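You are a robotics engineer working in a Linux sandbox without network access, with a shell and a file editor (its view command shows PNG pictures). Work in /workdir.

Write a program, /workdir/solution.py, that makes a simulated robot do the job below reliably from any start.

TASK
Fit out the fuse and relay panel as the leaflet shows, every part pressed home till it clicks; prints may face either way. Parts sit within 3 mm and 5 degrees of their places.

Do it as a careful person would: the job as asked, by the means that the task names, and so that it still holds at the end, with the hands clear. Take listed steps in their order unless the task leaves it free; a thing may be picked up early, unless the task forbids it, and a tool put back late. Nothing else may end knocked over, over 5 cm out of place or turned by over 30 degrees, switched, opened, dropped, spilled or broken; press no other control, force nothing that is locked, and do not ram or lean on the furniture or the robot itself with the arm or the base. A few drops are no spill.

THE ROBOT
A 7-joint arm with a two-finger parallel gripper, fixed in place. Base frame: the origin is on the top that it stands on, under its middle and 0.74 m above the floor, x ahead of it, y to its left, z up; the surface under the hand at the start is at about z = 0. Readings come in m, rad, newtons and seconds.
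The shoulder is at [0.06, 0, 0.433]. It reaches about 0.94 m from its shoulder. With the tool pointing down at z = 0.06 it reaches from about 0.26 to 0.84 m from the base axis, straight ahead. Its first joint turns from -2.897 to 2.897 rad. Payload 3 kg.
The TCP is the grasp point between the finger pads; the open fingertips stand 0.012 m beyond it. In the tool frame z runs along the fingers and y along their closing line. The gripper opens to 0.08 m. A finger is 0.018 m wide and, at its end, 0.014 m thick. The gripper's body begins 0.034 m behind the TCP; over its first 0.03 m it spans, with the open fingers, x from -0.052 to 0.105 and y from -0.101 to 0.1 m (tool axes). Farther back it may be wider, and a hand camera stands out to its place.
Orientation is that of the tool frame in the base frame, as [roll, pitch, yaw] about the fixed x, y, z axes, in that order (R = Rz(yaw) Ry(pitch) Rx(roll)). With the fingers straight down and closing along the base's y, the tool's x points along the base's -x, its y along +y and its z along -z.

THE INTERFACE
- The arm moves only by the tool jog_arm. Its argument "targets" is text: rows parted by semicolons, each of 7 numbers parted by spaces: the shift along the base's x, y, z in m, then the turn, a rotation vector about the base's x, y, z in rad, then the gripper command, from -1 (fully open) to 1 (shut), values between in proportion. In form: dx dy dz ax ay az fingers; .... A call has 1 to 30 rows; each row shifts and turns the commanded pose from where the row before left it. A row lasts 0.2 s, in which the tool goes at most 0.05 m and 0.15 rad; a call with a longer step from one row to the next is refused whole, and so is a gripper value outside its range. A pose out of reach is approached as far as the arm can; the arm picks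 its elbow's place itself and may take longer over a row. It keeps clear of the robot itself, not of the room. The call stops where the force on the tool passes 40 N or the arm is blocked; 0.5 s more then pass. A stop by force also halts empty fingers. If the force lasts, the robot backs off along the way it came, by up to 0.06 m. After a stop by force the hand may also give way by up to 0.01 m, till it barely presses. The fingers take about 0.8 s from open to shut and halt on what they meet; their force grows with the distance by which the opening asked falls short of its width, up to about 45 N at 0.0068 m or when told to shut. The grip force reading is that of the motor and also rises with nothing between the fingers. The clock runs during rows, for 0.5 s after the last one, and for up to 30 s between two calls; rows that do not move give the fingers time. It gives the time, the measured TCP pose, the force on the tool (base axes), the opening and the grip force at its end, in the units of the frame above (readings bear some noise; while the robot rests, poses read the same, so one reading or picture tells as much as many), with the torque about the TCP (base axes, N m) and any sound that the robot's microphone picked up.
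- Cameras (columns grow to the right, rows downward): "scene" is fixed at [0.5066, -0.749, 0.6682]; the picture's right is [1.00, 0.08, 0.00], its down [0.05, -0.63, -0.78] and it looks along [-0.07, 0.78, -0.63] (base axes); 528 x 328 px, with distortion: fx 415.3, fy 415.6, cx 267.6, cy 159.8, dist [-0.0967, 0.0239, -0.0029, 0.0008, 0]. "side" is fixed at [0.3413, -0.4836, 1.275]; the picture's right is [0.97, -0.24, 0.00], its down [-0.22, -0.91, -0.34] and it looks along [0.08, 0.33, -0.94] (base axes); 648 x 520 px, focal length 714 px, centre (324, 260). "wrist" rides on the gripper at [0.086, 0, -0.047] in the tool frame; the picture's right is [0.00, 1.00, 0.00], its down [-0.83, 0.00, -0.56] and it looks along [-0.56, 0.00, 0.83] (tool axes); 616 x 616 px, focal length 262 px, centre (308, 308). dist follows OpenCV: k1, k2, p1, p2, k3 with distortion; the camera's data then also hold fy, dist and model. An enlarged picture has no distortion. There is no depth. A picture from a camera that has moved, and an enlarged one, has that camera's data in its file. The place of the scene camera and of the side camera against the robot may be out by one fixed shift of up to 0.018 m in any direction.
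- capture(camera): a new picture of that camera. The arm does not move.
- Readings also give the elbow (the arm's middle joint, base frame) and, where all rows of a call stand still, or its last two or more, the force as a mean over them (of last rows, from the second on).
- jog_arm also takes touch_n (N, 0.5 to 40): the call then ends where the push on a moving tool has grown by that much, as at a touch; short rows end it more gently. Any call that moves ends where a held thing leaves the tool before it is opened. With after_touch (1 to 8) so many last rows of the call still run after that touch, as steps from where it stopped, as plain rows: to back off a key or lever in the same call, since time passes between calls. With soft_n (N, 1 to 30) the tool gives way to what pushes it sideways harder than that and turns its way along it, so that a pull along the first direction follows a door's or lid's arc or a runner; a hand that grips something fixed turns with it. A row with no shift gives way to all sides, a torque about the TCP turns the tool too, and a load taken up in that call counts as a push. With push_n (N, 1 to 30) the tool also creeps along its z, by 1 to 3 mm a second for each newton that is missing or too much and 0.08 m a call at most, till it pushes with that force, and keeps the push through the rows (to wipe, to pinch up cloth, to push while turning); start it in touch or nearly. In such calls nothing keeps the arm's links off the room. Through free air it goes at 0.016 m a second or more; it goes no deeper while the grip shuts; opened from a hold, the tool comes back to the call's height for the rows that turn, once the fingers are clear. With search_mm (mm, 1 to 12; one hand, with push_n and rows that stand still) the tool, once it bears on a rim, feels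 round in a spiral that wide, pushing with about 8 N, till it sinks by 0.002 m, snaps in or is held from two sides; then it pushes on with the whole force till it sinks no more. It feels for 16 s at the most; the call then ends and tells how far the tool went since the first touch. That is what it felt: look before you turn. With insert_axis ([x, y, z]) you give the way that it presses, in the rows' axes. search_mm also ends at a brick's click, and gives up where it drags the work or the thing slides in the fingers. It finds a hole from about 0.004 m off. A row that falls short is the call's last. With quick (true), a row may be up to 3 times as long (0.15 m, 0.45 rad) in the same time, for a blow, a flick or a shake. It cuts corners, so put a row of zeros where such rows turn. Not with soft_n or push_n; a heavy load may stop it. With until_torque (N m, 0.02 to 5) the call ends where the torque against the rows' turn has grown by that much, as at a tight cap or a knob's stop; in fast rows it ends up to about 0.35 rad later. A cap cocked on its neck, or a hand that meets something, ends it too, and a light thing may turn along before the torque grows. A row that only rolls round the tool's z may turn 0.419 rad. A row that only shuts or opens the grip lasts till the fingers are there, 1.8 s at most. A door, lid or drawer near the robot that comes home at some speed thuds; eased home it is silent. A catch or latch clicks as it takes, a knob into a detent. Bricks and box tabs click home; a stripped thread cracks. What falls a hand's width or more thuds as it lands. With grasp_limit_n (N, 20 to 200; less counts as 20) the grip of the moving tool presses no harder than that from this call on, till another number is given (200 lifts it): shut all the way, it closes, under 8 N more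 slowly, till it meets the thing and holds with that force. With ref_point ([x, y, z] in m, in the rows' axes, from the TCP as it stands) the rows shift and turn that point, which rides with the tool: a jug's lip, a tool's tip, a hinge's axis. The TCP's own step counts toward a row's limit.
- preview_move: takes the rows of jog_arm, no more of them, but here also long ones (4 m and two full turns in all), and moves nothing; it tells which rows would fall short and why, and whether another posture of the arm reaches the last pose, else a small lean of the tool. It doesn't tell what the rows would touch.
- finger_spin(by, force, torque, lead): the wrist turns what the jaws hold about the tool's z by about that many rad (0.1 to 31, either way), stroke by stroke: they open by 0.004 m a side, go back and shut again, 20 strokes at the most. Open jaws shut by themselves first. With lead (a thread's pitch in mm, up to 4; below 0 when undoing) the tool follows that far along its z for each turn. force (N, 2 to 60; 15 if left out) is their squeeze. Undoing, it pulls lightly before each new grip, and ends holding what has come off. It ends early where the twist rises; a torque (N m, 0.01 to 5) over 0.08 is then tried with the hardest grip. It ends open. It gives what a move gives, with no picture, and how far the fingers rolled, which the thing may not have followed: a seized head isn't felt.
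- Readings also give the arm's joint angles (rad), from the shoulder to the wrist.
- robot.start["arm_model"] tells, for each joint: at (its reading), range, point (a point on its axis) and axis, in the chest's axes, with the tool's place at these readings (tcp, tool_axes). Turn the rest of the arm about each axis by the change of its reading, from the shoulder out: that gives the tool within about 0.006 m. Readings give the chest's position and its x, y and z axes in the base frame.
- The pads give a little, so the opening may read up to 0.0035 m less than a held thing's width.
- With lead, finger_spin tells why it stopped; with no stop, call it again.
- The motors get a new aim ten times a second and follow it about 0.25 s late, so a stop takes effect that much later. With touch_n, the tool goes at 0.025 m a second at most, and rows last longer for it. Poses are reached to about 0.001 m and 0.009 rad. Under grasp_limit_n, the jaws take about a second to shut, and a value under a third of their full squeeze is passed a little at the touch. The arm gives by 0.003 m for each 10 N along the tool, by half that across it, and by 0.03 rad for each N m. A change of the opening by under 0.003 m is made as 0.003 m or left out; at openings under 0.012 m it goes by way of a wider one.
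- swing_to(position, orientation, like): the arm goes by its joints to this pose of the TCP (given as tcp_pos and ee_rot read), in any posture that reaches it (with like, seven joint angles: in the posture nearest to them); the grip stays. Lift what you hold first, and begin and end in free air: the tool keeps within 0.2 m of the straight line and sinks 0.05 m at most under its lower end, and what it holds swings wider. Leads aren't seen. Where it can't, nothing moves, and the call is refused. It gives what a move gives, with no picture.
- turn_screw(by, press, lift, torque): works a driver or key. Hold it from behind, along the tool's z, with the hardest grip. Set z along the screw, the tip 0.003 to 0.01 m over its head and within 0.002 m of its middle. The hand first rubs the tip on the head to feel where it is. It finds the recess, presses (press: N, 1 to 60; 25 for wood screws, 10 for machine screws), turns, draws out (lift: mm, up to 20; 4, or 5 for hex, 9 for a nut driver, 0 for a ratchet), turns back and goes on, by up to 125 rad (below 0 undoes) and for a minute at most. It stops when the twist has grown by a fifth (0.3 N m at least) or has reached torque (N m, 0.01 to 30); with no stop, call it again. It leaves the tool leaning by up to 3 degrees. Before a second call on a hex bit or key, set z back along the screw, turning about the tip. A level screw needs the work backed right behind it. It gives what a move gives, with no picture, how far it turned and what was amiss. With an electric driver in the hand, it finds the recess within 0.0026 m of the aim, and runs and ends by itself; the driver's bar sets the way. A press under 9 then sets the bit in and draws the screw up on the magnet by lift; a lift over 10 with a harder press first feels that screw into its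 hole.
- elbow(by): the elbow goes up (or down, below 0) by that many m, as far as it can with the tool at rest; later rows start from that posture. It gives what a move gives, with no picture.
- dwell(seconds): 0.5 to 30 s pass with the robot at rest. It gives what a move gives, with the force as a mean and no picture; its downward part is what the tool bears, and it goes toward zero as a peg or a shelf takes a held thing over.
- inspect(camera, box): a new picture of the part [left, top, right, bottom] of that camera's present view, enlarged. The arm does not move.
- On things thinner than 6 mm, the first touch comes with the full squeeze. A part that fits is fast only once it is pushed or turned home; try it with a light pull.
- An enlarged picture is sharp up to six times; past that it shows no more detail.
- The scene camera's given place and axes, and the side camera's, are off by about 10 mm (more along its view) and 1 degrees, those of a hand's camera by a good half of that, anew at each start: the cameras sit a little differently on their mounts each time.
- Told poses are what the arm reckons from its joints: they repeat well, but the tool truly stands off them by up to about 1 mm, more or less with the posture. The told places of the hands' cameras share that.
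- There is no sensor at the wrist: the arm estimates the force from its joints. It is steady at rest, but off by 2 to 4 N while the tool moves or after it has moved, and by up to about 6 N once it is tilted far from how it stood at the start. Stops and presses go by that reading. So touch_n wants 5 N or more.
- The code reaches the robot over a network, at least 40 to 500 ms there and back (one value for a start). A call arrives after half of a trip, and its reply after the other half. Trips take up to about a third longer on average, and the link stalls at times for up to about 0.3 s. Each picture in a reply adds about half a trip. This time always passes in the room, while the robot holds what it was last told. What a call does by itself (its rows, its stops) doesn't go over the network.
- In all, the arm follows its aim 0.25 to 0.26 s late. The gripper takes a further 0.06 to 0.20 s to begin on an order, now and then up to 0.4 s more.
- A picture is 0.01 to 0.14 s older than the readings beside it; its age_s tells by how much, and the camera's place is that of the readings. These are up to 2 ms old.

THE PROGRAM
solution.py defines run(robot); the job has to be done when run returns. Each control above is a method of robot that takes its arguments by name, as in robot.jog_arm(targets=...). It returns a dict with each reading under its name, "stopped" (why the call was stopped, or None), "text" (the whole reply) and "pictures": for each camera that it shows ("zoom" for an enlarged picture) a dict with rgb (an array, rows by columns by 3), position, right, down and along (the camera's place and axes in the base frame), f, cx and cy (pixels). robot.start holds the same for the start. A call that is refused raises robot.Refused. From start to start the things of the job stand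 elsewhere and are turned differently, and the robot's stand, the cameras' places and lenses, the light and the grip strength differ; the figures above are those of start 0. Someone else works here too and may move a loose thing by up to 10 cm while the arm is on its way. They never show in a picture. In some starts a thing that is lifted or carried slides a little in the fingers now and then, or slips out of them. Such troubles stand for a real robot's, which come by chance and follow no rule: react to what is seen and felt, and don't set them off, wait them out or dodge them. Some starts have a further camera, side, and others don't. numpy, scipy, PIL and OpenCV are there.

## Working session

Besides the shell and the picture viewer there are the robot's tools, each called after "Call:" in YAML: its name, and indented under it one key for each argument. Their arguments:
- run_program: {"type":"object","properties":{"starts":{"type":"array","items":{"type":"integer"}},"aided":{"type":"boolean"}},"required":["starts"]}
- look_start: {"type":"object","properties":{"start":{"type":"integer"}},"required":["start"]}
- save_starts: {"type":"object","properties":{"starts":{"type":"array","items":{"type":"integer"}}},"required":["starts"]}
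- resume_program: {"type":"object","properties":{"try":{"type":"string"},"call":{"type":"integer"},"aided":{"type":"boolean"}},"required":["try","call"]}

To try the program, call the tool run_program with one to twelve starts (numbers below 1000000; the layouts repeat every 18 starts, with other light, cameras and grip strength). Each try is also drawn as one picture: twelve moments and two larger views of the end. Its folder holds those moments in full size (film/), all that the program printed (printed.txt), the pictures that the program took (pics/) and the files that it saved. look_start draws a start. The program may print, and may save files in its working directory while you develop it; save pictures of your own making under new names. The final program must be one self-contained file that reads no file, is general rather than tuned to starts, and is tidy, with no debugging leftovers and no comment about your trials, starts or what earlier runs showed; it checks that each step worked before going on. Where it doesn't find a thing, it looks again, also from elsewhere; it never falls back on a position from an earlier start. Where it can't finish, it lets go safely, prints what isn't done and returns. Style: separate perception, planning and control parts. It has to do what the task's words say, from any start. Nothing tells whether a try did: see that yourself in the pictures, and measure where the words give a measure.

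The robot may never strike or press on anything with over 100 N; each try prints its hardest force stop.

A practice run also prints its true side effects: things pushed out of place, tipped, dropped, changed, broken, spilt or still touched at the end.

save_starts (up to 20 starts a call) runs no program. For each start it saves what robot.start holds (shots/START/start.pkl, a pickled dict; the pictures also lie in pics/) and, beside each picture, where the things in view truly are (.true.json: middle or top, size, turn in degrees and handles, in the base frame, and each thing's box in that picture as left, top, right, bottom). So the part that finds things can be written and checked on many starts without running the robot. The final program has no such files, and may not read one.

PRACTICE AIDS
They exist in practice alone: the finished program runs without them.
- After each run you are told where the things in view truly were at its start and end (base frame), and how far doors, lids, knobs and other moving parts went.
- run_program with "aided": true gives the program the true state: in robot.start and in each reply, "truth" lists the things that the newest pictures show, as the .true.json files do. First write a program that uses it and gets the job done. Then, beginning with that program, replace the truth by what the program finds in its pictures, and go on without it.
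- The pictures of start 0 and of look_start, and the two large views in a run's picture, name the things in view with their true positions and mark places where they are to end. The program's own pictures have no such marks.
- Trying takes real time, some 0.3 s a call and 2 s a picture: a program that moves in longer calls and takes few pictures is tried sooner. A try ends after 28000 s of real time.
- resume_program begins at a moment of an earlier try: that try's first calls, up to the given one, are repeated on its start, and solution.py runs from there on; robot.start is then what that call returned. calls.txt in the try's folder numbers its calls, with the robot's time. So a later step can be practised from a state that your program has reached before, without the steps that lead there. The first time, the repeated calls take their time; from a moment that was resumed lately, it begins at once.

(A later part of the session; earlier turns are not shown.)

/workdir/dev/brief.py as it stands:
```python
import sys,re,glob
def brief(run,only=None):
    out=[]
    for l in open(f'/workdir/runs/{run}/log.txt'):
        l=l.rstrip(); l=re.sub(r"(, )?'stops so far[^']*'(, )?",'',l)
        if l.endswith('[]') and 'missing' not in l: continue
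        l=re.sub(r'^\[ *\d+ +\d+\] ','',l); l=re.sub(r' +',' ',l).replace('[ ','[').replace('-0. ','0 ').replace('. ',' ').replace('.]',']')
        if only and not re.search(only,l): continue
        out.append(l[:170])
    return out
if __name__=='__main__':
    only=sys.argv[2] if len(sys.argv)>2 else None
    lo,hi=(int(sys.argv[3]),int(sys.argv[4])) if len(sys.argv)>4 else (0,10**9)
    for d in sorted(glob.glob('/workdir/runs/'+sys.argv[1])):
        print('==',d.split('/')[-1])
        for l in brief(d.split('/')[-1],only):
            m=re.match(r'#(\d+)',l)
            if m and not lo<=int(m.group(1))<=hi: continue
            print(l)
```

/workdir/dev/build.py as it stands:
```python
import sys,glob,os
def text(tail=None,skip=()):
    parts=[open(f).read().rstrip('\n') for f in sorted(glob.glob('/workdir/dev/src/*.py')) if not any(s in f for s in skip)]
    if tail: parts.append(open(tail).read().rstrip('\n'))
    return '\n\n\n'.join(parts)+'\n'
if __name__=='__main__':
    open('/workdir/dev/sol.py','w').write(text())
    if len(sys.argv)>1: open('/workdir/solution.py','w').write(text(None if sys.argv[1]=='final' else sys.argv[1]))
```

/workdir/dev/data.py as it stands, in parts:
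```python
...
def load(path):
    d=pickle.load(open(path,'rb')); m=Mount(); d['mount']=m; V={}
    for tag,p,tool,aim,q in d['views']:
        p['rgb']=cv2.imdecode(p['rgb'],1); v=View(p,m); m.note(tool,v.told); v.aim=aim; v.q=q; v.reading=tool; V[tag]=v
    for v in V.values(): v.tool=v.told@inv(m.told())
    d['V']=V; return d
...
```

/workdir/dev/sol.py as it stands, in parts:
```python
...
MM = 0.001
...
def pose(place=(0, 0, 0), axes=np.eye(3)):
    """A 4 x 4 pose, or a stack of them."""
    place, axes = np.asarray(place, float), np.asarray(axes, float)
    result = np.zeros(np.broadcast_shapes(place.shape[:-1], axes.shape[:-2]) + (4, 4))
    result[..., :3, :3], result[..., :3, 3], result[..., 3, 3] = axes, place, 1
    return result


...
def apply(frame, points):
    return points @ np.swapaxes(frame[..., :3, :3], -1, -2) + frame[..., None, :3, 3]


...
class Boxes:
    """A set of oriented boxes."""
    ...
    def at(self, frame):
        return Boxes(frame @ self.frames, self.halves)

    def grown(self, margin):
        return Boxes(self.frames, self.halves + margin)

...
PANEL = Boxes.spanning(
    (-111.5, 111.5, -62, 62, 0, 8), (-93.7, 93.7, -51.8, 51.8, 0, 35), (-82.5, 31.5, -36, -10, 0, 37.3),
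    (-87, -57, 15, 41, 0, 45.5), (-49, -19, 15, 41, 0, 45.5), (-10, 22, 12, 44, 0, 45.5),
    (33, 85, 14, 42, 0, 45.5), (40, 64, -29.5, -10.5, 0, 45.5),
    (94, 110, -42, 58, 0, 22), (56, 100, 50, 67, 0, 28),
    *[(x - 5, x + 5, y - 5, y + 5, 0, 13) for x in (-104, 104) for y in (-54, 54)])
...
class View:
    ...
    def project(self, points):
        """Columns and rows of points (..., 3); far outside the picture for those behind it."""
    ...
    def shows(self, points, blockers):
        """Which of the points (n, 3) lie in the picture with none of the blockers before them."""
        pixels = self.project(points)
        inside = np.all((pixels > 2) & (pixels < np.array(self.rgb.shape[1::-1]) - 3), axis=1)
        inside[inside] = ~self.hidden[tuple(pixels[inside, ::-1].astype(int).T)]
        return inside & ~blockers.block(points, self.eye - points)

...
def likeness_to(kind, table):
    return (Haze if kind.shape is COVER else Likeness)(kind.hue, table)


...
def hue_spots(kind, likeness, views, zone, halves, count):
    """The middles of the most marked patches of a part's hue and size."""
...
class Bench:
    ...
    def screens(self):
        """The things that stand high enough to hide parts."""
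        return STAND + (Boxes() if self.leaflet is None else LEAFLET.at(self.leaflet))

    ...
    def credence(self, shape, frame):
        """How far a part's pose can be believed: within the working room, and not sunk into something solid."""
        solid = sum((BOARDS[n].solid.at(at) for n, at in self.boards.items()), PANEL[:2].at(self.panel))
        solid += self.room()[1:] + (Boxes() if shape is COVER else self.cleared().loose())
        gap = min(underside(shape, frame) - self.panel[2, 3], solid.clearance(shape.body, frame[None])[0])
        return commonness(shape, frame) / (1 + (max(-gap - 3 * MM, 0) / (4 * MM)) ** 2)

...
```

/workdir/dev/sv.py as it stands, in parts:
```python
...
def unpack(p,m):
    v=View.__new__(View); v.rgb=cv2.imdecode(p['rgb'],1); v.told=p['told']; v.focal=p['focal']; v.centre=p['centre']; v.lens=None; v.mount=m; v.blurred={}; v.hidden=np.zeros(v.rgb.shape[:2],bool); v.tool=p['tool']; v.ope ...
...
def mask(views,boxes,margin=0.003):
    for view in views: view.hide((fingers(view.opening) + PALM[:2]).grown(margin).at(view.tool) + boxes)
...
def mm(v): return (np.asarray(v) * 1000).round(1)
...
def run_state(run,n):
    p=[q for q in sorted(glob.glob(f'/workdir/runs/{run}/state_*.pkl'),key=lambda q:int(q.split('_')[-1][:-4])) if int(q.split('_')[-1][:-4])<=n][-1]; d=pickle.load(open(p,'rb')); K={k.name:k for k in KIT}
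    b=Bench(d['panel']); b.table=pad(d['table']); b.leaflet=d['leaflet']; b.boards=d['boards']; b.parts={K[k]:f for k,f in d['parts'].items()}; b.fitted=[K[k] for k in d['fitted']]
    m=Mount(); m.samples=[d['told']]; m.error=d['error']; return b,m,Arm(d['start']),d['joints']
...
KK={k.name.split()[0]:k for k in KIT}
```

```bash
cd /workdir/dev; cat > t_st3.py <<'E'
from sv import *
run='038_start1002'
p=sorted(glob.glob(f'/workdir/runs/{run}/shot_*_stock.pkl'))[0]; d=pickle.load(open(p,'rb')); n=int(p.split('_')[-2]); print(p,len(d['views']))
b,m,arm,q=run_state(run,n)
tiles=[unpack(v,m) for v in d['views']]
P=np.array([[0.442,-0.657,0.006]])
mask(tiles,b.screens().grown(0.003)+PANEL.at(b.panel).grown(-2*MM))
ims=[]
for v in tiles:
    c=v.project(P)[0]
    if (c>0).all() and (c<616).all():
        print(c,v.shows(P,Boxes())); im=v.rgb.copy(); im[v.hidden]//=2; cv2.circle(im,tuple(c.astype(int).tolist()),30,(255,0,255),1); ims.append(cv2.resize(im,(400,400)))
cv2.imwrite('/tmp/a.png',np.hstack(ims)[...,::-1])
k=KK['diode']; L=likeness_to(k,b.table)
print(mm(hue_spots(k,L,tiles,b.panel@pose(-Y*0.055),(0.45,0.375),6)))
print(b.credence(k.shape,b.parts[k]), mm(apply(inv(b.panel),b.leaflet[None,:3,3])))
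E
OMP_NUM_THREADS=1 python3 t_st3.py
```

```text
/workdir/runs/038_start1002/shot_062_stock.pkl 24Traceback (most recent call last):
  File "/workdir/dev/t_st3.py", line 13, in <module>
    cv2.imwrite('/tmp/a.png',np.hstack(ims)[...,::-1])
                             ~~~~~~~~~^^^^^
    return _nx.concatenate(arrs, 1, dtype=dtype, casting=casting)
           ~~~~~~~~~~~~~~~^^^^^^^^^^^^^^^^^^^^^^^^^^^^^^^^^^^^^^^
ValueError: need at least one array to concatenate
```

View /tmp/a.png

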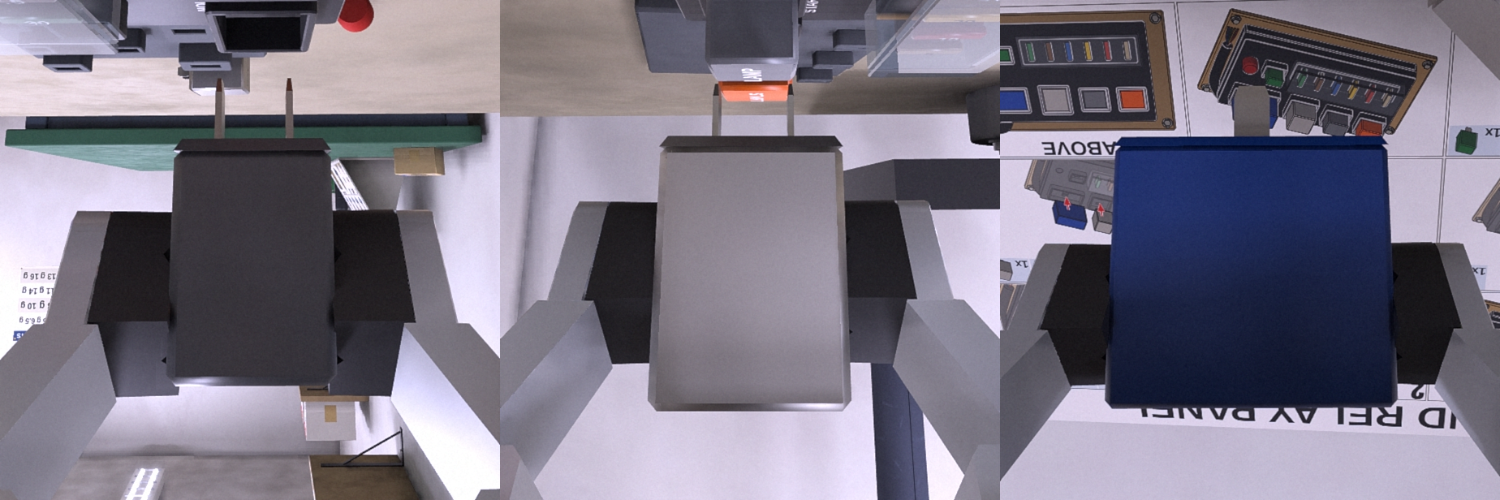

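```bash
cd /workdir/dev; python3 build.py tail.py; awk 'length>120' sol.py | wc -l; cd ../runs; rm -rf 039_start101[0-9]
```

```text
0
```

Call:
run_program:
  starts: [1028,1029,1030,1031,1032,1033,1034,1035,1038,1039]
  aided: false

```text
start 1028: the program ran to its end; ended at 1857 s after 1015 calls; force stops 5, the hardest at 44 N; side effects: none; picture: runs/040_start1028/film.png
truly, at the start (base frame, m): five amp fuse middle [0.499, 0.366, 0.002], turned 66.0 degrees; ten amp fuse middle [0.67, 0.092, 0.002], turned 100.0 degrees; twenty amp fuse middle [0.532, 0.237, 0.002], turned -135.0 degrees; fifteen amp fuse middle [0.756, 0.279, 0.01], turned 37.0 degrees; seven and a half amp fuse middle [0.525, 0.333, 0.002], turned -152.0 degrees; thirty amp fuse middle [0.388, 0.184, 0.002], turned -8.0 degrees; starter relay middle [0.405, -0.11, 0.01], turned -146.0 degrees; lamp relay middle [0.342, 0.146, 0.01], turned 58.0 degrees; flasher unit middle [0.36, 0.048, 0.021], turned -36.0 degrees; ignition unit middle [0.55, 0.273, 0.016], turned 172.0 degrees; diode block middle [0.633, 0.023, 0.007], turned 175.0 degrees; fuse cover middle [0.463, 0.185, 0.015], turned 35.0 degrees; relay parts board middle [0.36, 0.007, 0.01], turned -134.0 degrees; leaflet middle [0.707, -0.098, 0.133], turned -135.0 degrees; fuse parts board middle [0.741, 0.327, 0.009], turned -148.0 degrees
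truly, at the end (base frame, m): five amp fuse middle [0.587, 0.223, 0.04], turned 45.0 degrees; ten amp fuse middle [0.573, 0.21, 0.04], turned 45.0 degrees; twenty amp fuse middle [0.56, 0.196, 0.04], turned 45.0 degrees; fifteen amp fuse middle [0.547, 0.183, 0.04], turned -135.0 degrees; seven and a half amp fuse middle [0.534, 0.169, 0.04], turned -135.0 degrees; thirty amp fuse middle [0.52, 0.156, 0.04], turned -135.0 degrees; starter relay middle [0.623, 0.187, 0.044], turned -135.0 degrees; lamp relay middle [0.596, 0.16, 0.044], turned 45.0 degrees; flasher unit middle [0.567, 0.132, 0.047], turned 45.0 degrees; ignition unit middle [0.53, 0.094, 0.051], turned -135.0 degrees; diode block middle [0.501, 0.133, 0.043], turned 43.0 degrees; test port bung middle [0.482, 0.114, 0.036], turned -146.0 degrees; fuse cover middle [0.553, 0.19, 0.044], turned -135.0 degrees; relay parts board middle [0.36, 0.008, 0.01], turned -134.0 degrees; leaflet middle [0.707, -0.098, 0.133], turned -135.0 degrees; fuse parts board middle [0.741, 0.327, 0.009], turned -148.0 degrees
Every part is pressed home.

start 1029: the program ran to its end; ended at 2110 s after 1199 calls; force stops 12, the hardest at 42 N; side effects: none; picture: runs/040_start1029/film.png
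truly, at the start (base frame, m): five amp fuse middle [0.253, 0.255, 0.01], turned 36.0 degrees; ten amp fuse middle [0.341, 0.238, 0.01], turned 48.0 degrees; twenty amp fuse middle [0.563, 0.155, 0.002], turned -30.0 degrees; fifteen amp fuse middle [0.32, 0.391, 0.002], turned -138.0 degrees; seven and a half amp fuse middle [0.435, 0.41, 0.002], turned -129.0 degrees; thirty amp fuse middle [0.413, 0.13, 0.002], turned -28.0 degrees; starter relay middle [0.653, 0.35, 0.01], turned -48.0 degrees; lamp relay middle [0.323, 0.192, 0.01], turned -76.0 degrees; flasher unit middle [0.825, 0.224, 0.013], turned -121.0 degrees; ignition unit middle [0.837, 0.167, 0.011], turned -48.0 degrees; diode block middle [0.443, 0.08, 0.007], turned 164.0 degrees; test port bung middle [0.463, 0.372, 0.009], turned -85.0 degrees; fuse cover middle [0.143, 0.453, 0.01], turned -13.0 degrees; leaflet middle [0.451, 0.555, 0.133], turned -3.0 degrees; fuse parts board middle [0.196, 0.209, 0.009], turned -4.0 degrees
truly, at the end (base frame, m): five amp fuse middle [0.377, 0.257, 0.04], turned 0.0 degrees; ten amp fuse middle [0.401, 0.253, 0.039], turned 177.0 degrees; twenty amp fuse middle [0.415, 0.256, 0.04], turned 180.0 degrees; fifteen amp fuse middle [0.434, 0.258, 0.04], turned 0.0 degrees; seven and a half amp fuse middle [0.453, 0.257, 0.04], turned 0.0 degrees; thirty amp fuse middle [0.472, 0.256, 0.04], turned 0.0 degrees; starter relay middle [0.378, 0.308, 0.044], turned 180.0 degrees; lamp relay middle [0.416, 0.308, 0.044], turned -180.0 degrees; flasher unit middle [0.456, 0.308, 0.047], turned -1.0 degrees; ignition unit middle [0.509, 0.308, 0.051], turned 180.0 degrees; diode block middle [0.502, 0.26, 0.043], turned -179.0 degrees; test port bung middle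 [0.529, 0.26, 0.037], turned 162.0 degrees; fuse cover middle [0.425, 0.257, 0.044], turned -180.0 degrees; relay parts board middle [0.69, 0.25, 0.01], turned 0.0 degrees; leaflet middle [0.451, 0.555, 0.133], turned -3.0 degrees; fuse parts board middle [0.196, 0.209, 0.009], turned -4.0 degrees
Every part is pressed home.

start 1030: the program ran to its end; ended at 1574 s after 949 calls; force stops 0; side effects: none; picture: runs/040_start1030/film.png
truly, at the start (base frame, m): five amp fuse middle [0.6, 0.18, 0.002], turned -161.0 degrees; ten amp fuse middle [0.797, -0.11, 0.002], turned 39.0 degrees; twenty amp fuse middle [0.653, 0.088, 0.002], turned 167.0 degrees; fifteen amp fuse middle [0.883, 0.108, 0.002], turned 67.0 degrees; seven and a half amp fuse middle [0.725, -0.104, 0.002], turned 52.0 degrees; thirty amp fuse middle [0.726, 0.121, 0.002], turned -127.0 degrees; starter relay middle [0.278, 0.137, 0.01], turned -67.0 degrees; lamp relay middle [0.542, 0.079, 0.01], turned -72.0 degrees; flasher unit middle [0.193, 0.007, 0.013], turned -77.0 degrees; ignition unit middle [0.655, -0.109, 0.016], turned 8.0 degrees; diode block middle [0.555, 0.112, 0.007], turned -14.0 degrees; test port bung middle [0.231, 0.119, 0.009], turned 50.0 degrees; fuse cover middle [0.87, -0.088, 0.016], turned -80.0 degrees; relay parts board middle [0.31, 0.0, 0.01], turned -180.0 degrees
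truly, at the end (base frame, m): five amp fuse middle [0.623, -0.006, 0.04], turned 0.0 degrees; ten amp fuse middle [0.604, -0.006, 0.039], turned 0.0 degrees; twenty amp fuse middle [0.585, -0.007, 0.04], turned 0.0 degrees; fifteen amp fuse middle [0.566, -0.007, 0.04], turned -180.0 degrees; seven and a half amp fuse middle [0.547, -0.007, 0.04], turned -180.0 degrees; thirty amp fuse middle [0.528, -0.008, 0.04], turned -180.0 degrees; starter relay middle [0.622, -0.058, 0.044], turned -180.0 degrees; lamp relay middle [0.585, -0.058, 0.044], turned 180.0 degrees; flasher unit middle [0.544, -0.058, 0.047], turned 0.0 degrees; ignition unit middle [0.491, -0.058, 0.051], turned 179.0 degrees; diode block middle [0.498, -0.01, 0.043], turned -180.0 degrees; test port bung middle [0.471, -0.01, 0.036], turned -178.0 degrees; fuse cover middle [0.576, -0.007, 0.044], turned 0.0 degrees; relay parts board middle [0.31, 0.0, 0.01], turned -180.0 degrees; leaflet middle [0.614, -0.292, 0.133], turned -176.0 degrees; fuse parts board middle [0.79, 0.0, 0.009], turned 180.0 degrees
Every part is pressed home.

start 1031: the program ran to its end; ended at 1318 s after 742 calls; force stops 0; side effects: none; picture: runs/040_start1031/film.png
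truly, at the start (base frame, m): five amp fuse middle [0.417, 0.107, 0.002], turned -93.0 degrees; ten amp fuse middle [0.353, 0.153, 0.002], turned 63.0 degrees; twenty amp fuse middle [0.286, 0.344, 0.002], turned -125.0 degrees; fifteen amp fuse middle [0.211, 0.356, 0.002], turned -163.0 degrees; seven and a half amp fuse middle [0.341, 0.207, 0.01], turned -125.0 degrees; thirty amp fuse middle [0.152, 0.121, 0.002], turned 180.0 degrees; starter relay middle [0.586, 0.24, 0.012], turned 63.0 degrees; lamp relay middle [0.552, 0.365, 0.01], turned -145.0 degrees; flasher unit middle [0.604, 0.133, 0.013], turned 2.0 degrees; ignition unit middle [0.439, 0.149, 0.011], turned -172.0 degrees; diode block middle [0.776, 0.423, 0.007], turned 153.0 degrees; test port bung middle [0.672, 0.356, 0.009], turned -112.0 degrees; fuse cover middle [0.351, 0.022, 0.01], turned 23.0 degrees
truly, at the end (base frame, m): five amp fuse middle [0.377, 0.257, 0.04], turned 180.0 degrees; ten amp fuse middle [0.396, 0.256, 0.04], turned 180.0 degrees; twenty amp fuse middle [0.415, 0.257, 0.04], turned 180.0 degrees; fifteen amp fuse middle [0.434, 0.257, 0.04], turned 0.0 degrees; seven and a half amp fuse middle [0.453, 0.257, 0.04], turned 0.0 degrees; thirty amp fuse middle [0.472, 0.257, 0.04], turned 0.0 degrees; starter relay middle [0.379, 0.308, 0.044], turned 180.0 degrees; lamp relay middle [0.417, 0.308, 0.044], turned 180.0 degrees; flasher unit middle [0.456, 0.308, 0.047], turned 1.0 degrees; ignition unit middle [0.509, 0.308, 0.051], turned 180.0 degrees; diode block middle [0.502, 0.26, 0.043], turned 180.0 degrees; test port bung middle [0.529, 0.26, 0.036], turned -19.0 degrees; fuse cover middle [0.425, 0.257, 0.044], turned 0.0 degrees; relay parts board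 middle [0.69, 0.25, 0.01], turned 0.0 degrees; leaflet middle [0.323, 0.516, 0.133], turned -5.0 degrees; fuse parts board middle [0.21, 0.25, 0.009], turned 0.0 degrees
Every part is pressed home.

start 1032: the program ran to its end; ended at 1218 s after 695 calls; force stops 1, the hardest at 40 N; side effects: none; picture: runs/040_start1032/film.png
truly, at the start (base frame, m): five amp fuse middle [0.346, 0.255, 0.002], turned 12.0 degrees; ten amp fuse middle [0.3, -0.001, 0.002], turned -56.0 degrees; twenty amp fuse middle [0.392, 0.182, 0.002], turned 159.0 degrees; fifteen amp fuse middle [0.488, 0.11, 0.002], turned 7.0 degrees; seven and a half amp fuse middle [0.432, 0.042, 0.006], turned 142.0 degrees; thirty amp fuse middle [0.365, -0.09, 0.002], turned 78.0 degrees; starter relay middle [0.744, -0.341, 0.01], turned -68.0 degrees; lamp relay middle [0.569, -0.188, 0.013], turned 83.0 degrees; flasher unit middle [0.551, -0.254, 0.013], turned -126.0 degrees; ignition unit middle [0.679, -0.078, 0.011], turned -138.0 degrees; diode block middle [0.551, -0.381, 0.007], turned 161.0 degrees; test port bung middle [0.651, -0.391, 0.009], turned 31.0 degrees; fuse cover middle [0.578, 0.004, 0.015], turned 144.0 degrees; relay parts board middle [0.665, -0.24, 0.01], turned -45.0 degrees
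truly, at the end (base frame, m): five amp fuse middle [0.449, -0.014, 0.04], turned 135.0 degrees; ten amp fuse middle [0.462, -0.027, 0.039], turned 135.0 degrees; twenty amp fuse middle [0.476, -0.041, 0.039], turned 135.0 degrees; fifteen amp fuse middle [0.489, -0.054, 0.04], turned -45.0 degrees; seven and a half amp fuse middle [0.503, -0.067, 0.04], turned -45.0 degrees; thirty amp fuse middle [0.516, -0.081, 0.04], turned -45.0 degrees; starter relay middle [0.485, 0.021, 0.044], turned 135.0 degrees; lamp relay middle [0.512, -0.006, 0.044], turned -45.0 degrees; flasher unit middle [0.54, -0.034, 0.047], turned -45.0 degrees; ignition unit middle [0.578, -0.071, 0.051], turned 135.0 degrees; diode block middle [0.539, -0.1, 0.043], turned 134.0 degrees; test port bung middle [0.558, -0.12, 0.036], turned -77.0 degrees; fuse cover middle [0.482, -0.048, 0.044], turned -45.0 degrees; relay parts board middle [0.665, -0.24, 0.01], turned -45.0 degrees; leaflet middle [0.632, 0.201, 0.133], turned -47.0 degrees; fuse parts board middle [0.325, 0.099, 0.009], turned -45.0 degrees
Every part is pressed home.

start 1033: the program ran to its end; ended at 1434 s after 777 calls; force stops 0; side effects: none; picture: runs/040_start1033/film.png
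truly, at the start (base frame, m): five amp fuse middle [0.526, 0.414, 0.002], turned -141.0 degrees; ten amp fuse middle [0.433, 0.178, 0.002], turned 3.0 degrees; twenty amp fuse middle [0.148, 0.227, 0.002], turned 147.0 degrees; fifteen amp fuse middle [0.382, 0.093, 0.002], turned -152.0 degrees; seven and a half amp fuse middle [0.31, 0.286, 0.01], turned 37.0 degrees; thirty amp fuse middle [0.234, 0.462, 0.002], turned -136.0 degrees; starter relay middle [0.704, 0.115, 0.014], turned -176.0 degrees; lamp relay middle [0.574, 0.415, 0.01], turned -177.0 degrees; flasher unit middle [0.75, 0.419, 0.013], turned 97.0 degrees; ignition unit middle [0.744, 0.343, 0.023], turned -98.0 degrees; diode block middle [0.858, 0.237, 0.013], turned 66.0 degrees; test port bung middle [0.814, 0.364, 0.009], turned -122.0 degrees; fuse cover middle [0.386, 0.467, 0.01], turned 173.0 degrees; fuse parts board middle [0.271, 0.302, 0.009], turned 1.0 degrees; relay parts board middle [0.762, 0.221, 0.01], turned 31.0 degrees
truly, at the end (base frame, m): five amp fuse middle [0.427, 0.308, 0.039], turned 180.0 degrees; ten amp fuse middle [0.446, 0.307, 0.04], turned 180.0 degrees; twenty amp fuse middle [0.465, 0.307, 0.04], turned 180.0 degrees; fifteen amp fuse middle [0.484, 0.308, 0.039], turned 0.0 degrees; seven and a half amp fuse middle [0.503, 0.308, 0.039], turned 0.0 degrees; thirty amp fuse middle [0.522, 0.307, 0.04], turned 0.0 degrees; starter relay middle [0.428, 0.358, 0.044], turned 180.0 degrees; lamp relay middle [0.467, 0.358, 0.044], turned 0.0 degrees; flasher unit middle [0.506, 0.358, 0.047], turned 1.0 degrees; ignition unit middle [0.559, 0.358, 0.051], turned -180.0 degrees; diode block middle [0.552, 0.31, 0.043], turned 180.0 degrees; test port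 bung middle [0.579, 0.31, 0.037], turned 94.0 degrees; fuse cover middle [0.475, 0.307, 0.044], turned -180.0 degrees; relay parts board middle [0.762, 0.221, 0.01], turned 31.0 degrees; leaflet middle [0.451, 0.618, 0.133], turned 0.0 degrees; fuse parts board middle [0.271, 0.302, 0.009], turned 1.0 degrees
Every part is pressed home.

start 1034: the program ran to its end; ended at 1858 s after 1050 calls; force stops 0; side effects: none; picture: runs/040_start1034/film.png
truly, at the start (base frame, m): five amp fuse middle [0.248, -0.046, 0.002], turned 94.0 degrees; ten amp fuse middle [0.158, -0.337, 0.002], turned -160.0 degrees; twenty amp fuse middle [0.067, -0.267, 0.002], turned -65.0 degrees; fifteen amp fuse middle [0.129, -0.416, 0.002], turned -116.0 degrees; seven and a half amp fuse middle [0.37, -0.279, 0.002], turned -19.0 degrees; thirty amp fuse middle [0.116, -0.319, 0.002], turned 104.0 degrees; starter relay middle [0.371, -0.718, 0.01], turned -127.0 degrees; lamp relay middle [0.177, -0.541, 0.015], turned -172.0 degrees; flasher unit middle [0.258, -0.687, 0.017], turned -22.0 degrees; ignition unit middle [0.244, -0.794, 0.011], turned 80.0 degrees; diode block middle [0.168, -0.738, 0.007], turned 117.0 degrees; test port bung middle [0.169, -0.489, 0.009], turned 118.0 degrees; fuse cover middle [0.421, -0.137, 0.01], turned 118.0 degrees; fuse parts board middle [0.25, -0.16, 0.009], turned -90.0 degrees; leaflet middle [0.54, -0.449, 0.133], turned -90.0 degrees; freeze spray can middle [0.61, 0.1, 0.103], turned -82.0 degrees
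truly, at the end (base frame, m): five amp fuse middle [0.257, -0.327, 0.04], turned 90.0 degrees; ten amp fuse middle [0.258, -0.346, 0.039], turned 90.0 degrees; twenty amp fuse middle [0.257, -0.365, 0.04], turned 90.0 degrees; fifteen amp fuse middle [0.258, -0.384, 0.04], turned -90.0 degrees; seven and a half amp fuse middle [0.258, -0.403, 0.04], turned -90.0 degrees; thirty amp fuse middle [0.257, -0.422, 0.04], turned -90.0 degrees; starter relay middle [0.308, -0.328, 0.044], turned 90.0 degrees; lamp relay middle [0.308, -0.366, 0.044], turned 90.0 degrees; flasher unit middle [0.308, -0.406, 0.047], turned -91.0 degrees; ignition unit middle [0.308, -0.459, 0.051], turned 90.0 degrees; diode block middle [0.26, -0.452, 0.043], turned 90.0 degrees; test port bung middle [0.26, -0.479, 0.036], turned -131.0 degrees; fuse cover middle [0.257, -0.374, 0.044], turned 90.0 degrees; relay parts board middle [0.145, -0.636, 0.01], turned -55.0 degrees; leaflet middle [0.54, -0.449, 0.133], turned -90.0 degrees; fuse parts board middle [0.25, -0.16, 0.009], turned -90.0 degrees
Every part is pressed home.

start 1035: the program ran to its end; ended at 1365 s after 693 calls; force stops 0; side effects: none; picture: runs/040_start1035/film.png
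truly, at the start (base frame, m): five amp fuse middle [0.422, -0.004, 0.002], turned -57.0 degrees; ten amp fuse middle [0.315, -0.155, 0.002], turned 98.0 degrees; twenty amp fuse middle [0.42, -0.246, 0.002], turned -71.0 degrees; fifteen amp fuse middle [0.293, -0.076, 0.002], turned 143.0 degrees; seven and a half amp fuse middle [0.463, 0.031, 0.002], turned 38.0 degrees; thirty amp fuse middle [0.533, -0.036, 0.01], turned 21.0 degrees; starter relay middle [0.732, -0.307, 0.018], turned 69.0 degrees; lamp relay middle [0.518, -0.234, 0.01], turned -147.0 degrees; flasher unit middle [0.762, -0.262, 0.017], turned 119.0 degrees; ignition unit middle [0.45, -0.189, 0.015], turned 176.0 degrees; diode block middle [0.598, -0.1, 0.01], turned 128.0 degrees; test port bung middle [0.636, -0.449, 0.009], turned -64.0 degrees; fuse cover middle [0.296, 0.201, 0.016], turned 107.0 degrees; freeze spray can middle [0.396, 0.467, 0.103], turned -37.0 degrees; leaflet middle [0.636, 0.103, 0.133], turned -54.0 degrees; fuse parts board middle [0.324, 0.073, 0.009], turned -45.0 degrees
truly, at the end (base frame, m): five amp fuse middle [0.449, -0.085, 0.04], turned 135.0 degrees; ten amp fuse middle [0.462, -0.098, 0.04], turned 135.0 degrees; twenty amp fuse middle [0.476, -0.111, 0.039], turned 135.0 degrees; fifteen amp fuse middle [0.489, -0.125, 0.04], turned -45.0 degrees; seven and a half amp fuse middle [0.502, -0.139, 0.04], turned -45.0 degrees; thirty amp fuse middle [0.516, -0.152, 0.04], turned 135.0 degrees; starter relay middle [0.485, -0.05, 0.044], turned 136.0 degrees; lamp relay middle [0.512, -0.076, 0.044], turned 135.0 degrees; flasher unit middle [0.54, -0.105, 0.047], turned -45.0 degrees; ignition unit middle [0.578, -0.142, 0.051], turned 135.0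 degrees; diode block middle [0.539, -0.171, 0.043], turned 136.0 degrees; test port bung middle [0.558, -0.19, 0.036], turned -33.0 degrees; fuse cover middle [0.482, -0.118, 0.044], turned -45.0 degrees; relay parts board middle [0.706, -0.341, 0.01], turned -34.0 degrees; leaflet middle [0.636, 0.103, 0.133], turned -54.0 degrees; fuse parts board middle [0.324, 0.073, 0.009], turned -45.0 degrees
Every part is pressed home.

start 1038: the program ran to its end; ended at 1713 s after 851 calls; force stops 2, the hardest at 40 N; side effects: none; picture: runs/040_start1038/film.png
truly, at the start (base frame, m): five amp fuse middle [0.198, -0.29, 0.002], turned 30.0 degrees; ten amp fuse middle [0.47, -0.134, 0.002], turned 54.0 degrees; twenty amp fuse middle [0.416, -0.357, 0.002], turned 177.0 degrees; fifteen amp fuse middle [0.2, -0.202, 0.002], turned -78.0 degrees; seven and a half amp fuse middle [0.41, -0.097, 0.002], turned -78.0 degrees; thirty amp fuse middle [0.439, -0.268, 0.002], turned -117.0 degrees; starter relay middle [0.363, -0.685, 0.018], turned 81.0 degrees; lamp relay middle [0.27, -0.541, 0.01], turned 66.0 degrees; flasher unit middle [0.17, -0.386, 0.013], turned -59.0 degrees; ignition unit middle [0.225, -0.417, 0.011], turned 77.0 degrees; diode block middle [0.44, -0.654, 0.007], turned 27.0 degrees; test port bung middle [0.165, -0.706, 0.009], turned 41.0 degrees; fuse cover middle [0.31, -0.04, 0.015], turned -134.0 degrees
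truly, at the end (base frame, m): five amp fuse middle [0.308, -0.327, 0.039], turned 90.0 degrees; ten amp fuse middle [0.308, -0.346, 0.039], turned 90.0 degrees; twenty amp fuse middle [0.308, -0.365, 0.04], turned -90.0 degrees; fifteen amp fuse middle [0.308, -0.384, 0.039], turned -90.0 degrees; seven and a half amp fuse middle [0.308, -0.403, 0.039], turned -90.0 degrees; thirty amp fuse middle [0.307, -0.422, 0.04], turned -90.0 degrees; starter relay middle [0.358, -0.328, 0.044], turned -90.0 degrees; lamp relay middle [0.358, -0.366, 0.044], turned -90.0 degrees; flasher unit middle [0.358, -0.406, 0.047], turned -90.0 degrees; ignition unit middle [0.358, -0.459, 0.051], turned 90.0 degrees; diode block middle [0.31, -0.452, 0.043], turned 90.0 degrees; test port bung middle [0.31, -0.479, 0.036], turned -153.0 degrees; fuse cover middle [0.307, -0.374, 0.044], turned 90.0 degrees; relay parts board middle [0.309, -0.657, 0.01], turned -105.0 degrees; leaflet middle [0.601, -0.412, 0.133], turned -95.0 degrees; fuse parts board middle [0.3, -0.16, 0.009], turned -90.0 degrees
Every part is pressed home.

start 1039: the program ran to its end; ended at 1483 s after 839 calls; force stops 2, the hardest at 40 N; side effects: none; picture: runs/040_start1039/film.png
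truly, at the start (base frame, m): five amp fuse middle [0.279, 0.217, 0.002], turned 81.0 degrees; ten amp fuse middle [0.313, 0.164, 0.002], turned -161.0 degrees; twenty amp fuse middle [0.393, 0.149, 0.002], turned -112.0 degrees; fifteen amp fuse middle [0.334, 0.215, 0.002], turned -32.0 degrees; seven and a half amp fuse middle [0.112, 0.523, 0.002], turned 96.0 degrees; thirty amp fuse middle [0.425, 0.225, 0.002], turned -40.0 degrees; starter relay middle [0.758, 0.376, 0.014], turned -159.0 degrees; lamp relay middle [0.731, 0.181, 0.01], turned -139.0 degrees; flasher unit middle [0.639, 0.159, 0.013], turned 14.0 degrees; ignition unit middle [0.576, 0.445, 0.015], turned 51.0 degrees; diode block middle [0.527, 0.323, 0.007], turned 42.0 degrees; test port bung middle [0.456, 0.156, 0.009], turned 9.0 degrees; fuse cover middle [0.341, 0.456, 0.01], turned 29.0 degrees; relay parts board middle [0.661, 0.364, 0.01], turned 12.0 degrees; leaflet middle [0.399, 0.614, 0.133], turned 1.0 degrees; fuse parts board middle [0.16, 0.3, 0.009], turned 0.0 degrees
truly, at the end (base frame, m): five amp fuse middle [0.327, 0.308, 0.039], turned 0.0 degrees; ten amp fuse middle [0.346, 0.307, 0.04], turned 180.0 degrees; twenty amp fuse middle [0.365, 0.308, 0.039], turned 180.0 degrees; fifteen amp fuse middle [0.384, 0.307, 0.04], turned 0.0 degrees; seven and a half amp fuse middle [0.403, 0.307, 0.04], turned 0.0 degrees; thirty amp fuse middle [0.422, 0.308, 0.039], turned 0.0 degrees; starter relay middle [0.328, 0.358, 0.044], turned -1.0 degrees; lamp relay middle [0.366, 0.358, 0.044], turned 180.0 degrees; flasher unit middle [0.406, 0.358, 0.047], turned -180.0 degrees; ignition unit middle [0.459, 0.358, 0.051], turned 0.0 degrees; diode block middle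 [0.452, 0.31, 0.043], turned 180.0 degrees; test port bung middle [0.479, 0.31, 0.037], turned 3.0 degrees; fuse cover middle [0.375, 0.307, 0.044], turned 180.0 degrees; relay parts board middle [0.661, 0.364, 0.01], turned 12.0 degrees; leaflet middle [0.399, 0.614, 0.133], turned 1.0 degrees; fuse parts board middle [0.16, 0.3, 0.009], turned 0.0 degrees
Every part is pressed home.
```

```bash
cd /workdir; python3 dev/brief.py '040*1029' '.' 0 520 | cut -c1-200 | head -150
```

```text
== 040_start1029
#57 stock 2 missing [] off []
#57 surveyed [1.2 1.3 -9.6 0.2 -0.1 -0.2]
#65 examine 20 A fuse True 0.78 [110.2 -123 2.3] [0 1 0.04]
#65 take 20 A fuse move cost 1.9 lean 0->0 closing [-1 0 -0] [0 10.5 5.4]
#70 sight 0.89 [-0.2 0.2 0 ] 0.1
#71 down 0.4 [0 0.4 0.8 0 0.2 0 ]
#73 took 17.9 of 19.1
#77 jog_arm ['stopped in row 1: the force on the tool passed its limit at 40 N (the readings are from after the stop); the c']
#78 set down [150 -240 2.3]
#86 examine 20 A fuse True 0.79 [151.3 -238.8 2.3] [0 1 0.04]
#86 take 20 A fuse FIT cost 3.1 lean 50->38 closing [1 0 -0] [0 12.8 13 ]
#91 sight 1.06 [-0.2 -0.1 0 ] 0.2
#92 down 0.7 [-0.9 -0.7 0.7 0 0.1 0.2]
#94 took 17.9 of 19.1
#101 panel [0.6 0.4 0.7 0 -0.1 0 ]
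#103 held False [0.6 0.7 -0.3] [-0.2 -0.2 0.2]
#105 jog_arm ['the tool went since the first touch: [-0.0005, -0.0023, -0.0048]', 'stopped in row 1: it sank and bears again, or is held from two sides; the commanded pos
#106 enter ![-0.7 0.4 3.7] F3 S[-1 -1.6 -1 ] F1 [-1.1 -1.6 -1 ] F6
#115 DONE 20 A fuse
#115 press 0.6 F16c
#123 examine 10 A fuse True 0.82 [-110.9 -43.7 10.3] [0 1 0.04]
#123 slide 10 A fuse lean 15 [0 -10 0]
#126 sight 0.72 [0.3 0.1 0 ] 0.1
#128 jog_arm ['stopped in row 3: the force on the tool passed its limit at 40 N (the readings are from after the stop); the c']
#129 slid to [-110.9 -37.7 10.3]
#138 examine 10 A fuse True 0.76 [-119.4 -44.1 7.5] [0.33 0.91 -0.25]
#138 take 10 A fuse move cost 4.8 lean 18->6 closing [0 0 1] [1.9 11.5 3 ]
#144 sight 0.75 [-0.3 -0.1 0 ] -0.5
#145 down 0.0 [-0.5 0.7 -0.3 0 0.2 -0.2]
#146 jog_arm ['stopped in row 1: the held thing left the tool; the commanded pose is now the measured one']
#147 jog_arm ['stopped in row 2: the force on the tool passed its limit at 40 N (the readings are from after the stop); the c']
#148 take TROUBLE the 10 A fuse slipped
#155 set down
#165 examine 10 A fuse True 0.89 [-138.4 -40.7 2.3] [0 1 0.04]
#165 take 10 A fuse FIT cost 3.9 lean 44->44 closing [1 0 -0] [0 13 14.1]
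#170 sight 0.97 [0.3 -0.4 0 ] 0.2
#171 down 0.8 [-1.1 -1 0.5 -0.2 0 0.1]
#173 took 17.9 of 19.1
#178 panel [0.2 0.2 0.2 0 0 0 ]
#180 held False [0.4 0.2 -0.2] [-0.8 -0.2 0 ]
#181 enter [0.1 -0.1 0.1] F14
#190 DONE 10 A fuse
#190 press 0.4 F16c
#198 examine 5 A fuse True 0.89 [-199 -26.6 10.3] [0 1 0.04]
#198 take 5 A fuse move cost 1.9 lean 0->0 closing [1 0 0] [0 10.4 6.9]
#203 sight 0.73 [-0.1 -0.4 0 ] 0.1
#204 down 0.4 [0.1 -0.5 0.8 0 0 0.1]
#206 took 17.9 of 19.1
#208 REFUSED swing_to [0.08 0.55 0.11 2.19 -0.67 0.33 -2.8 ] it found no way there; nothing moved
#213 jog_arm ['stopped in row 1: the force on the tool passed its limit at 40 N (the readings are from after the stop); the c']
#214 set down [150 -160 2.3]
#221 examine 5 A fuse True 0.62 [150.3 -159.3 2.3] [0 1 0.04]
#221 take 5 A fuse FIT cost 3.1 lean 47->41 closing [1 0 -0] [0 13 11.6]
#227 sight 0.68 [-0.4 0 0 ] -0.4
#228 down 0.5 [-0.3 -0.1 1.3 0.2 -0.1 -0.2]
#230 took 18.2 of 19.1
#236 panel [-0.1 0.2 0.3 0 0 0 ]
#238 held False [0.2 1 0.5] [-5.9 0.1 0 ]
#240 jog_arm ['the tool went since the first touch: [-0.0042, 0.0004, -0.0022]', 'stopped in row 1: it sank and bears again, or is held from two sides; the commanded pose
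#241 enter ![-0.5 0.3 1.5] F5 S[-4.8 0.5 -0.8] F7 [-4.9 0.5 -0.9] F13
#250 press TROUBLE the 5 A fuse did not go home
#250 press -5.7 F2
#258 examine 5 A fuse True 0.89 [-68.4 -21.5 37.3] [0 1 0.04]
#258 take 5 A fuse move cost 2.6 lean 0->0 closing [-1 0 -0] [0 12.6 8 ]
#262 sight 0.76 [1.7 -0.7 0 ] 0.7
#263 down 0.0 [-0.2 0.2 -0.7 0 0.1 0.3]
#265 took 17.9 of 19.1
#271 set down [150 -160 2.3]
#279 examine 5 A fuse True 0.58 [148.5 -161.3 2.3] [0 1 0.04]
#279 take 5 A fuse FIT cost 3.1 lean 47->41 closing [1 0 0] [0 13 11.6]
#285 sight 0.71 [-0.1 0.2 0 ] -0.1
#286 jog_arm ['stopped in row 17: the force on the tool passed its limit at 40 N (the readings are from after the stop); the ']
#286 down 0.5 [-1 0.3 0.6 0.1 -0.1 0 ]
#288 took 18.2 of 19.1
#294 panel [0 0.4 0.3 0 0 0 ]
#296 held False [0.4 -2.6 -0.9] [-4 -0.2 0.1]
#298 jog_arm ['the tool went since the first touch: [-0.0001, -0.0021, -0.0052]', 'stopped in row 1: it sank and bears again, or is held from two sides; the commanded pos
#299 enter ![-0.7 0.4 4.3] F3 S[-0.7 -1.8 -0.8] F2 [-0.8 -1.7 -0.9] F12
#308 DONE 5 A fuse
#308 press 0.6 F18c
#315 examine 15 A fuse True 0.70 [-127.4 114.1 2.3] [0 1 0.04]
#315 take 15 A fuse move cost 4.4 lean 0->2 closing [0 0 -1] [-5.4 11.1 3 ]
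#320 sight 0.61 [-0.7 0 0 ] 0.9
#321 down 0.3 [-0.5 0.6 1.4 -0.1 0 0.3]
#323 took 18.2 of 19.1
#330 set down [150 -160 2.3]
#338 examine 15 A fuse True 0.71 [149.7 -157.6 2.3] [0 1 0.04]
#338 take 15 A fuse FIT cost 3.1 lean 52->36 closing [1 0 -0] [0 12.7 13 ]
#344 sight 0.81 [0 0.1 0 ] 0.2
#345 jog_arm ['stopped in row 17: the force on the tool passed its limit at 40 N (the readings are from after the stop); the ']
#345 down 0.3 [-1 0.3 0.6 -0.2 0 0 ]
#347 took 18.2 of 19.1
#351 panel [0.3 -0.4 -0.1 0 0 0 ]
#353 held False [0.4 0.4 1.2] [-3 0 -0.2]
#354 enter [-0.1 -0.4 -0.5] F9
#361 DONE 15 A fuse
#361 press 0.4 F18c
#369 examine 7.5 A fuse True 0.75 [-12.5 132 2.3] [0 1 0.04]
#369 take 7.5 A fuse move cost 2.9 lean 0->0 closing [1 0 0] [0 10.5 4.4]
#374 sight 0.68 [-0.4 0.1 0 ] 0.2
#375 down 0.4 [-0.2 -0.8 0.8 0 0.1 0.2]
#378 take TROUBLE the fingers did not close on the 7.5 A fuse
#386 examine 7.5 A fuse True 0.80 [-13 130 2.3] [0 1 0.04]
#386 take 7.5 A fuse move cost 2.6 lean 0->0 closing [1 0 0] [0 10.4 6.9]
#391 sight 0.70 [-0.3 0 0 ] -0.1
#392 jog_arm ['stopped in row 18: the force on the tool passed its limit at 40 N (the readings are from after the stop); the ']
#392 down 0.3 [-0.4 -1 0.8 0.1 0.1 -0.2]
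#394 took 17.9 of 19.1
#401 set down [150 -160 2.3]
#409 examine 7.5 A fuse True 0.84 [151.9 -157.9 2.3] [0 1 0.04]
#409 take 7.5 A fuse FIT cost 3.1 lean 52->36 closing [1 0 0] [0 12.7 13 ]
#415 sight 0.77 [-0.3 0 0 ] 0.0
#416 down 0.4 [-1 0.8 0.6 0.2 0.2 -0.2]
#418 took 18.2 of 19.1
#419 swing_to ['heard: thud', 'stopped: the held thing left the tool; the commanded pose is now the measured one']
#419 travel TROUBLE a swing was stopped
#427 examine 7.5 A fuse True 0.82 [151.9 -144.1 2.3] [0 1 0.04]
#427 take 7.5 A fuse FIT cost 3.4 lean 44->44 closing [1 0 0] [0 13.1 13.1]
#431 sight 0.83 [-0.2 0.2 0 ] -0.0
#432 down 0.6 [-0.4 -0.5 1.2 0.1 0 -0.1]
#434 took 17.9 of 19.1
#438 panel [0.2 -0.3 -0.3 0 0 0 ]
#440 enter [-1 -0.1 0.6] F12c
#447 DONE 7.5 A fuse
#447 press 0.7 F13c
#455 examine 30 A fuse True 0.72 [-40.2 -148.3 2.3] [0 1 0.04]
#455 take 30 A fuse move cost 1.9 lean 0->0 closing [-1 0 -0] [0 10.5 5.4]
#459 sight 0.77 [0.1 0.1 0 ] 0.1
#460 down 0.5 [-0.5 0.2 0.8 0 0 0.2]
#462 took 17.9 of 19.1
#467 set down [150 -240 2.3]
#476 examine 30 A fuse True 0.71 [150.4 -239.1 2.3] [0 1 0.04]
#476 take 30 A fuse FIT cost 3.4 lean 52->36 closing [1 0 0] [0 12.6 14.5]
#481 sight 1.01 [0 0.2 0 ] 0.0
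#482 down 0.5 [-1.2 -0.1 0.4 0.1 0.1 0.1]
#484 took 17.9 of 19.1
#488 panel [0.4 -0.3 -0.5 0 0 0 ]
#490 held False [0 -0.1 -0.4] [0.4 0.2 0.1]
#492 jog_arm ['the tool went since the first touch: [-0.0001, -0.0015, -0.0057]', 'stopped in row 1: it sank and bears again, or is held from two sides; the commanded pos
#493 enter ![-0.1 0 3.5] F2 S[0.2 1.5 -2.1] F1c [0.2 1.5 -2.1] F3c
#500 DONE 30 A fuse
#500 press 0.7 F10c
#509 examine fuse cover True 0.24 [-306.7 173.8 10 ] [0 0 1]
#509 take fuse cover FIT cost 0.7 lean 0->0 closing [0 -1 -0] [0 0 16.5]
#514 sight 0.22 [-0.2 0.1 0 ] 0.1
#515 down 0.0 [-0.6 -0.5 -1.1 0 -0.2 0 ]
#517 took 32.6 of 33.0
#519 swing_to ['heard: thud', 'stopped: the held thing left the tool; the commanded pose is now the measured one']
#519 travel TROUBLE a swing was stopped
```

```bash
cd /workdir; python3 dev/brief.py '040*1029' '.' 520 800 | cut -c1-200 | head -80; ls runs/040_start1029/shot* | sed 's/.*shot_//' | tr '\n' ' '
```

```text
== 040_start1029
#529 examine fuse cover False 0.01 [-306.9 174 10 ] [0 0 1]
#566 stock 2 missing [] off []
#574 examine fuse cover True 0.18 [-159.3 65.7 14.2] [0 -0.27 0.96]
#574 take fuse cover FIT cost 0.8 lean 16->0 closing [0 1 0] [0 0 17.9]
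#578 sight 0.21 [0.1 -0.3 0 ] 0.2
#579 down 0.0 [0.1 -0.5 0.4 -0.1 -0.1 0.2]
#581 took 32.6 of 33.0
#583 panel [-0.1 0.4 0.2 0 0 0 ]
#585 held False [-2.3 0.3 -2.2] [-0.2 2.6 0.2]
#586 jog_arm ['heard: pop']
#587 jog_arm ['the tool went since the first touch: [0.0006, -0.0012, -0.0014]', 'stopped in row 1: it sank and bears again, or is held from two sides; the commanded pose
#588 enter [0.8 0 2.1] F12 S[1.7 -1 0.6] F4 [1.8 -1 0.4] F13
#599 press TROUBLE the fuse cover did not go home
#599 press 2.6 F26 2.6 F29 2.5 F35 2.5 F35 2.5 F35
#607 examine fuse cover True 0.31 [-25.2 -22.8 46.3] [-0.03 0.03 1 ]
#607 take fuse cover FIT cost 0.7 lean 2->2 closing [0 1 0] [-0.2 0 14.5]
#611 sight 0.22 [-1 -0.1 0 ] 0.0
#612 down 0.0 [-0.1 -0.2 -0.9 0.2 0 0.1]
#614 took 32.6 of 33.0
#616 panel [-0.2 0.4 0.3 0.1 0 0 ]
#618 enter ![0.8 0.9 0.9] F1
#629 press TROUBLE the fuse cover did not go home
#629 press 3.9 F27 3.9 F32 3.9 F36 3.9 F36 3.9 F36
#637 examine fuse cover True 0.31 [-24.3 -20.6 47.1] [-0.03 -0.05 1 ]
#637 slide fuse cover lean 0 [0 -10 0]
#641 sight 0.25 [0.5 -0.6 0 ] 0.4
#645 slid to [-24.3 -30.6 47.1]
#654 examine fuse cover True 0.29 [-24.8 -22.5 46.6] [-0.03 0.05 1 ]
#654 take fuse cover FIT cost 0.7 lean 3->2 closing [0 1 0] [-0.2 0 14.4]
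#658 sight 0.22 [-0.3 -0.4 0 ] -0.0
#659 down 0.0 [0 0.1 0.2 0 0 0.1]
#661 jog_arm ['stopped in row 7: the held thing left the tool; the commanded pose is now the measured one']
#662 take TROUBLE the fuse cover slipped
#679 examine fuse cover True 0.13 [-26.9 5.6 51.5] [0 1 0]
#679 take fuse cover move cost 4.9 lean 42->51 closing [0 0 1] [-5 11.4 10 ]
#683 sight 0.21 [1.9 -0.2 0 ] 0.0
#684 down 0.0 [1.1 0.3 -0.5 0.3 -0.2 0.1]
#686 took 20.2 of 20.0
#694 set down [50 -160 10]
#710 examine fuse cover True 0.12 [9.2 -129.5 10 ] [0 0 1]
#710 take fuse cover FIT cost 0.7 lean 0->0 closing [0 -1 -0] [0 0 16.5]
#714 sight 0.22 [-0.2 0.2 0 ] 0.2
#715 down 0.0 [-0.4 0 -0.7 0.1 0 0.2]
#717 took 32.6 of 33.0
#719 panel [0 0.4 0.2 0 0 0 ]
#722 jog_arm ['the tool went since the first touch: [-0.0008, -0.0008, -0.0013]']
#723 enter [0.4 0.8 1.6] F12 S[-0.5 0 0.7] F8 [0 -0.6 -0.2] F21
#731 jog_arm ['stopped in row 3: the force on the tool passed its limit at 40 N (the readings are from after the stop); the c']
#734 press TROUBLE the fuse cover did not go home
#734 press 2.8 F26 2.7 F32 !3.3 F1 2.7 F35 2.7 F35
#742 examine fuse cover True 0.29 [-25.7 -22.9 46.1] [0.04 -0.05 1 ]
#742 take fuse cover FIT cost 0.7 lean 3->2 closing [0 -1 -0] [0.2 0 14.1]
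#746 sight 0.25 [0.2 0 0 ] 0.0
#747 down 0.0 [0.3 0.3 -0.6 0.2 0 0.3]
#749 took 32.6 of 33.0
#751 panel [-0.2 0.2 0.5 0 0 0 ]
#753 enter [1 0.4 0.2] F10
#761 jog_arm ['stopped in row 3: the force on the tool passed its limit at 42 N (the readings are from after the stop); the c']
#762 jog_arm ['stopped in row 13: the force on the tool passed its limit at 40 N (the readings are from after the stop); the ']
#763 jog_arm ['stopped in row 13: the force on the tool passed its limit at 40 N (the readings are from after the stop); the ']
#764 press TROUBLE the fuse cover did not go home
#764 press 3.7 F29 3.7 F34 !4.1 F3 !4.2 F0 !4.4 F5
#772 examine fuse cover True 0.30 [-23.9 -19.9 47.8] [0.03 0.06 1 ]
#772 take fuse cover FIT cost 0.9 lean 3->2 closing [0 1 0] [5.1 0 14.5]
#779 sight 0.23 [0.5 -0.3 0 ] 0.0
#780 down 0.0 [0.3 -0.3 -0.2 0.1 -0.1 0 ]
#782 took 32.8 of 33.0
#784 panel [0.1 0 -0.2 0 0 0.1]
#787 jog_arm ['the tool went since the first touch: [0.0044, -0.0015, -0.001]']
#788 enter ![-0.2 0 2.4] F-0 S[-4.6 1.1 1.3] F7 [-6.1 0.6 1 ] F16
#796 jog_arm ['stopped in row 3: the force on the tool passed its limit at 42 N (the readings are from after the stop); the c']
#799 press TROUBLE the fuse cover did not go home
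#799 press 2.9 F28 2.9 F34 !3.3 F0 !3.5 F6 3.0 F36
end 1199 448568
057_stock.pkl 065_examine.pkl 086_examine.pkl 1008_held.pkl 1028_examine.pkl 103_held.pkl 1048_examine.pkl 1064_held.pkl 1085_examine.pkl 1102_held.pkl 1122_examine.pkl 1135_held.pkl 1153_examine.pkl 1173_examine.pkl 1188_held.pkl 123_examine.pkl 138_examine.pkl 165_examine.pkl 180_held.pkl 198_examine.pkl 221_examine.pkl 238_held.pkl 258_examine.pkl 279_examine.pkl 296_held.pkl 315_examine.pkl 338_examine.pkl 353_held.pkl 369_examine.pkl 386_examine.pkl 409_examine.pkl 427_examine.pkl 455_examine.pkl 476_examine.pkl 490_held.pkl 509_examine.pkl 529_examine.pkl 566_stock.pkl 574_examine.pkl 585_held.pkl 607_examine.pkl 637_examine.pkl 654_examine.pkl 679_examine.pkl 710_examine.pkl 742_examine.pkl 772_examine.pkl 807_examine.pkl 837_examine.pkl 853_examine.pkl 882_examine.pkl 903_examine.pkl 917_held.pkl 934_examine.pkl 958_examine.pkl 975_held.pkl 993_examine.pkl 
```

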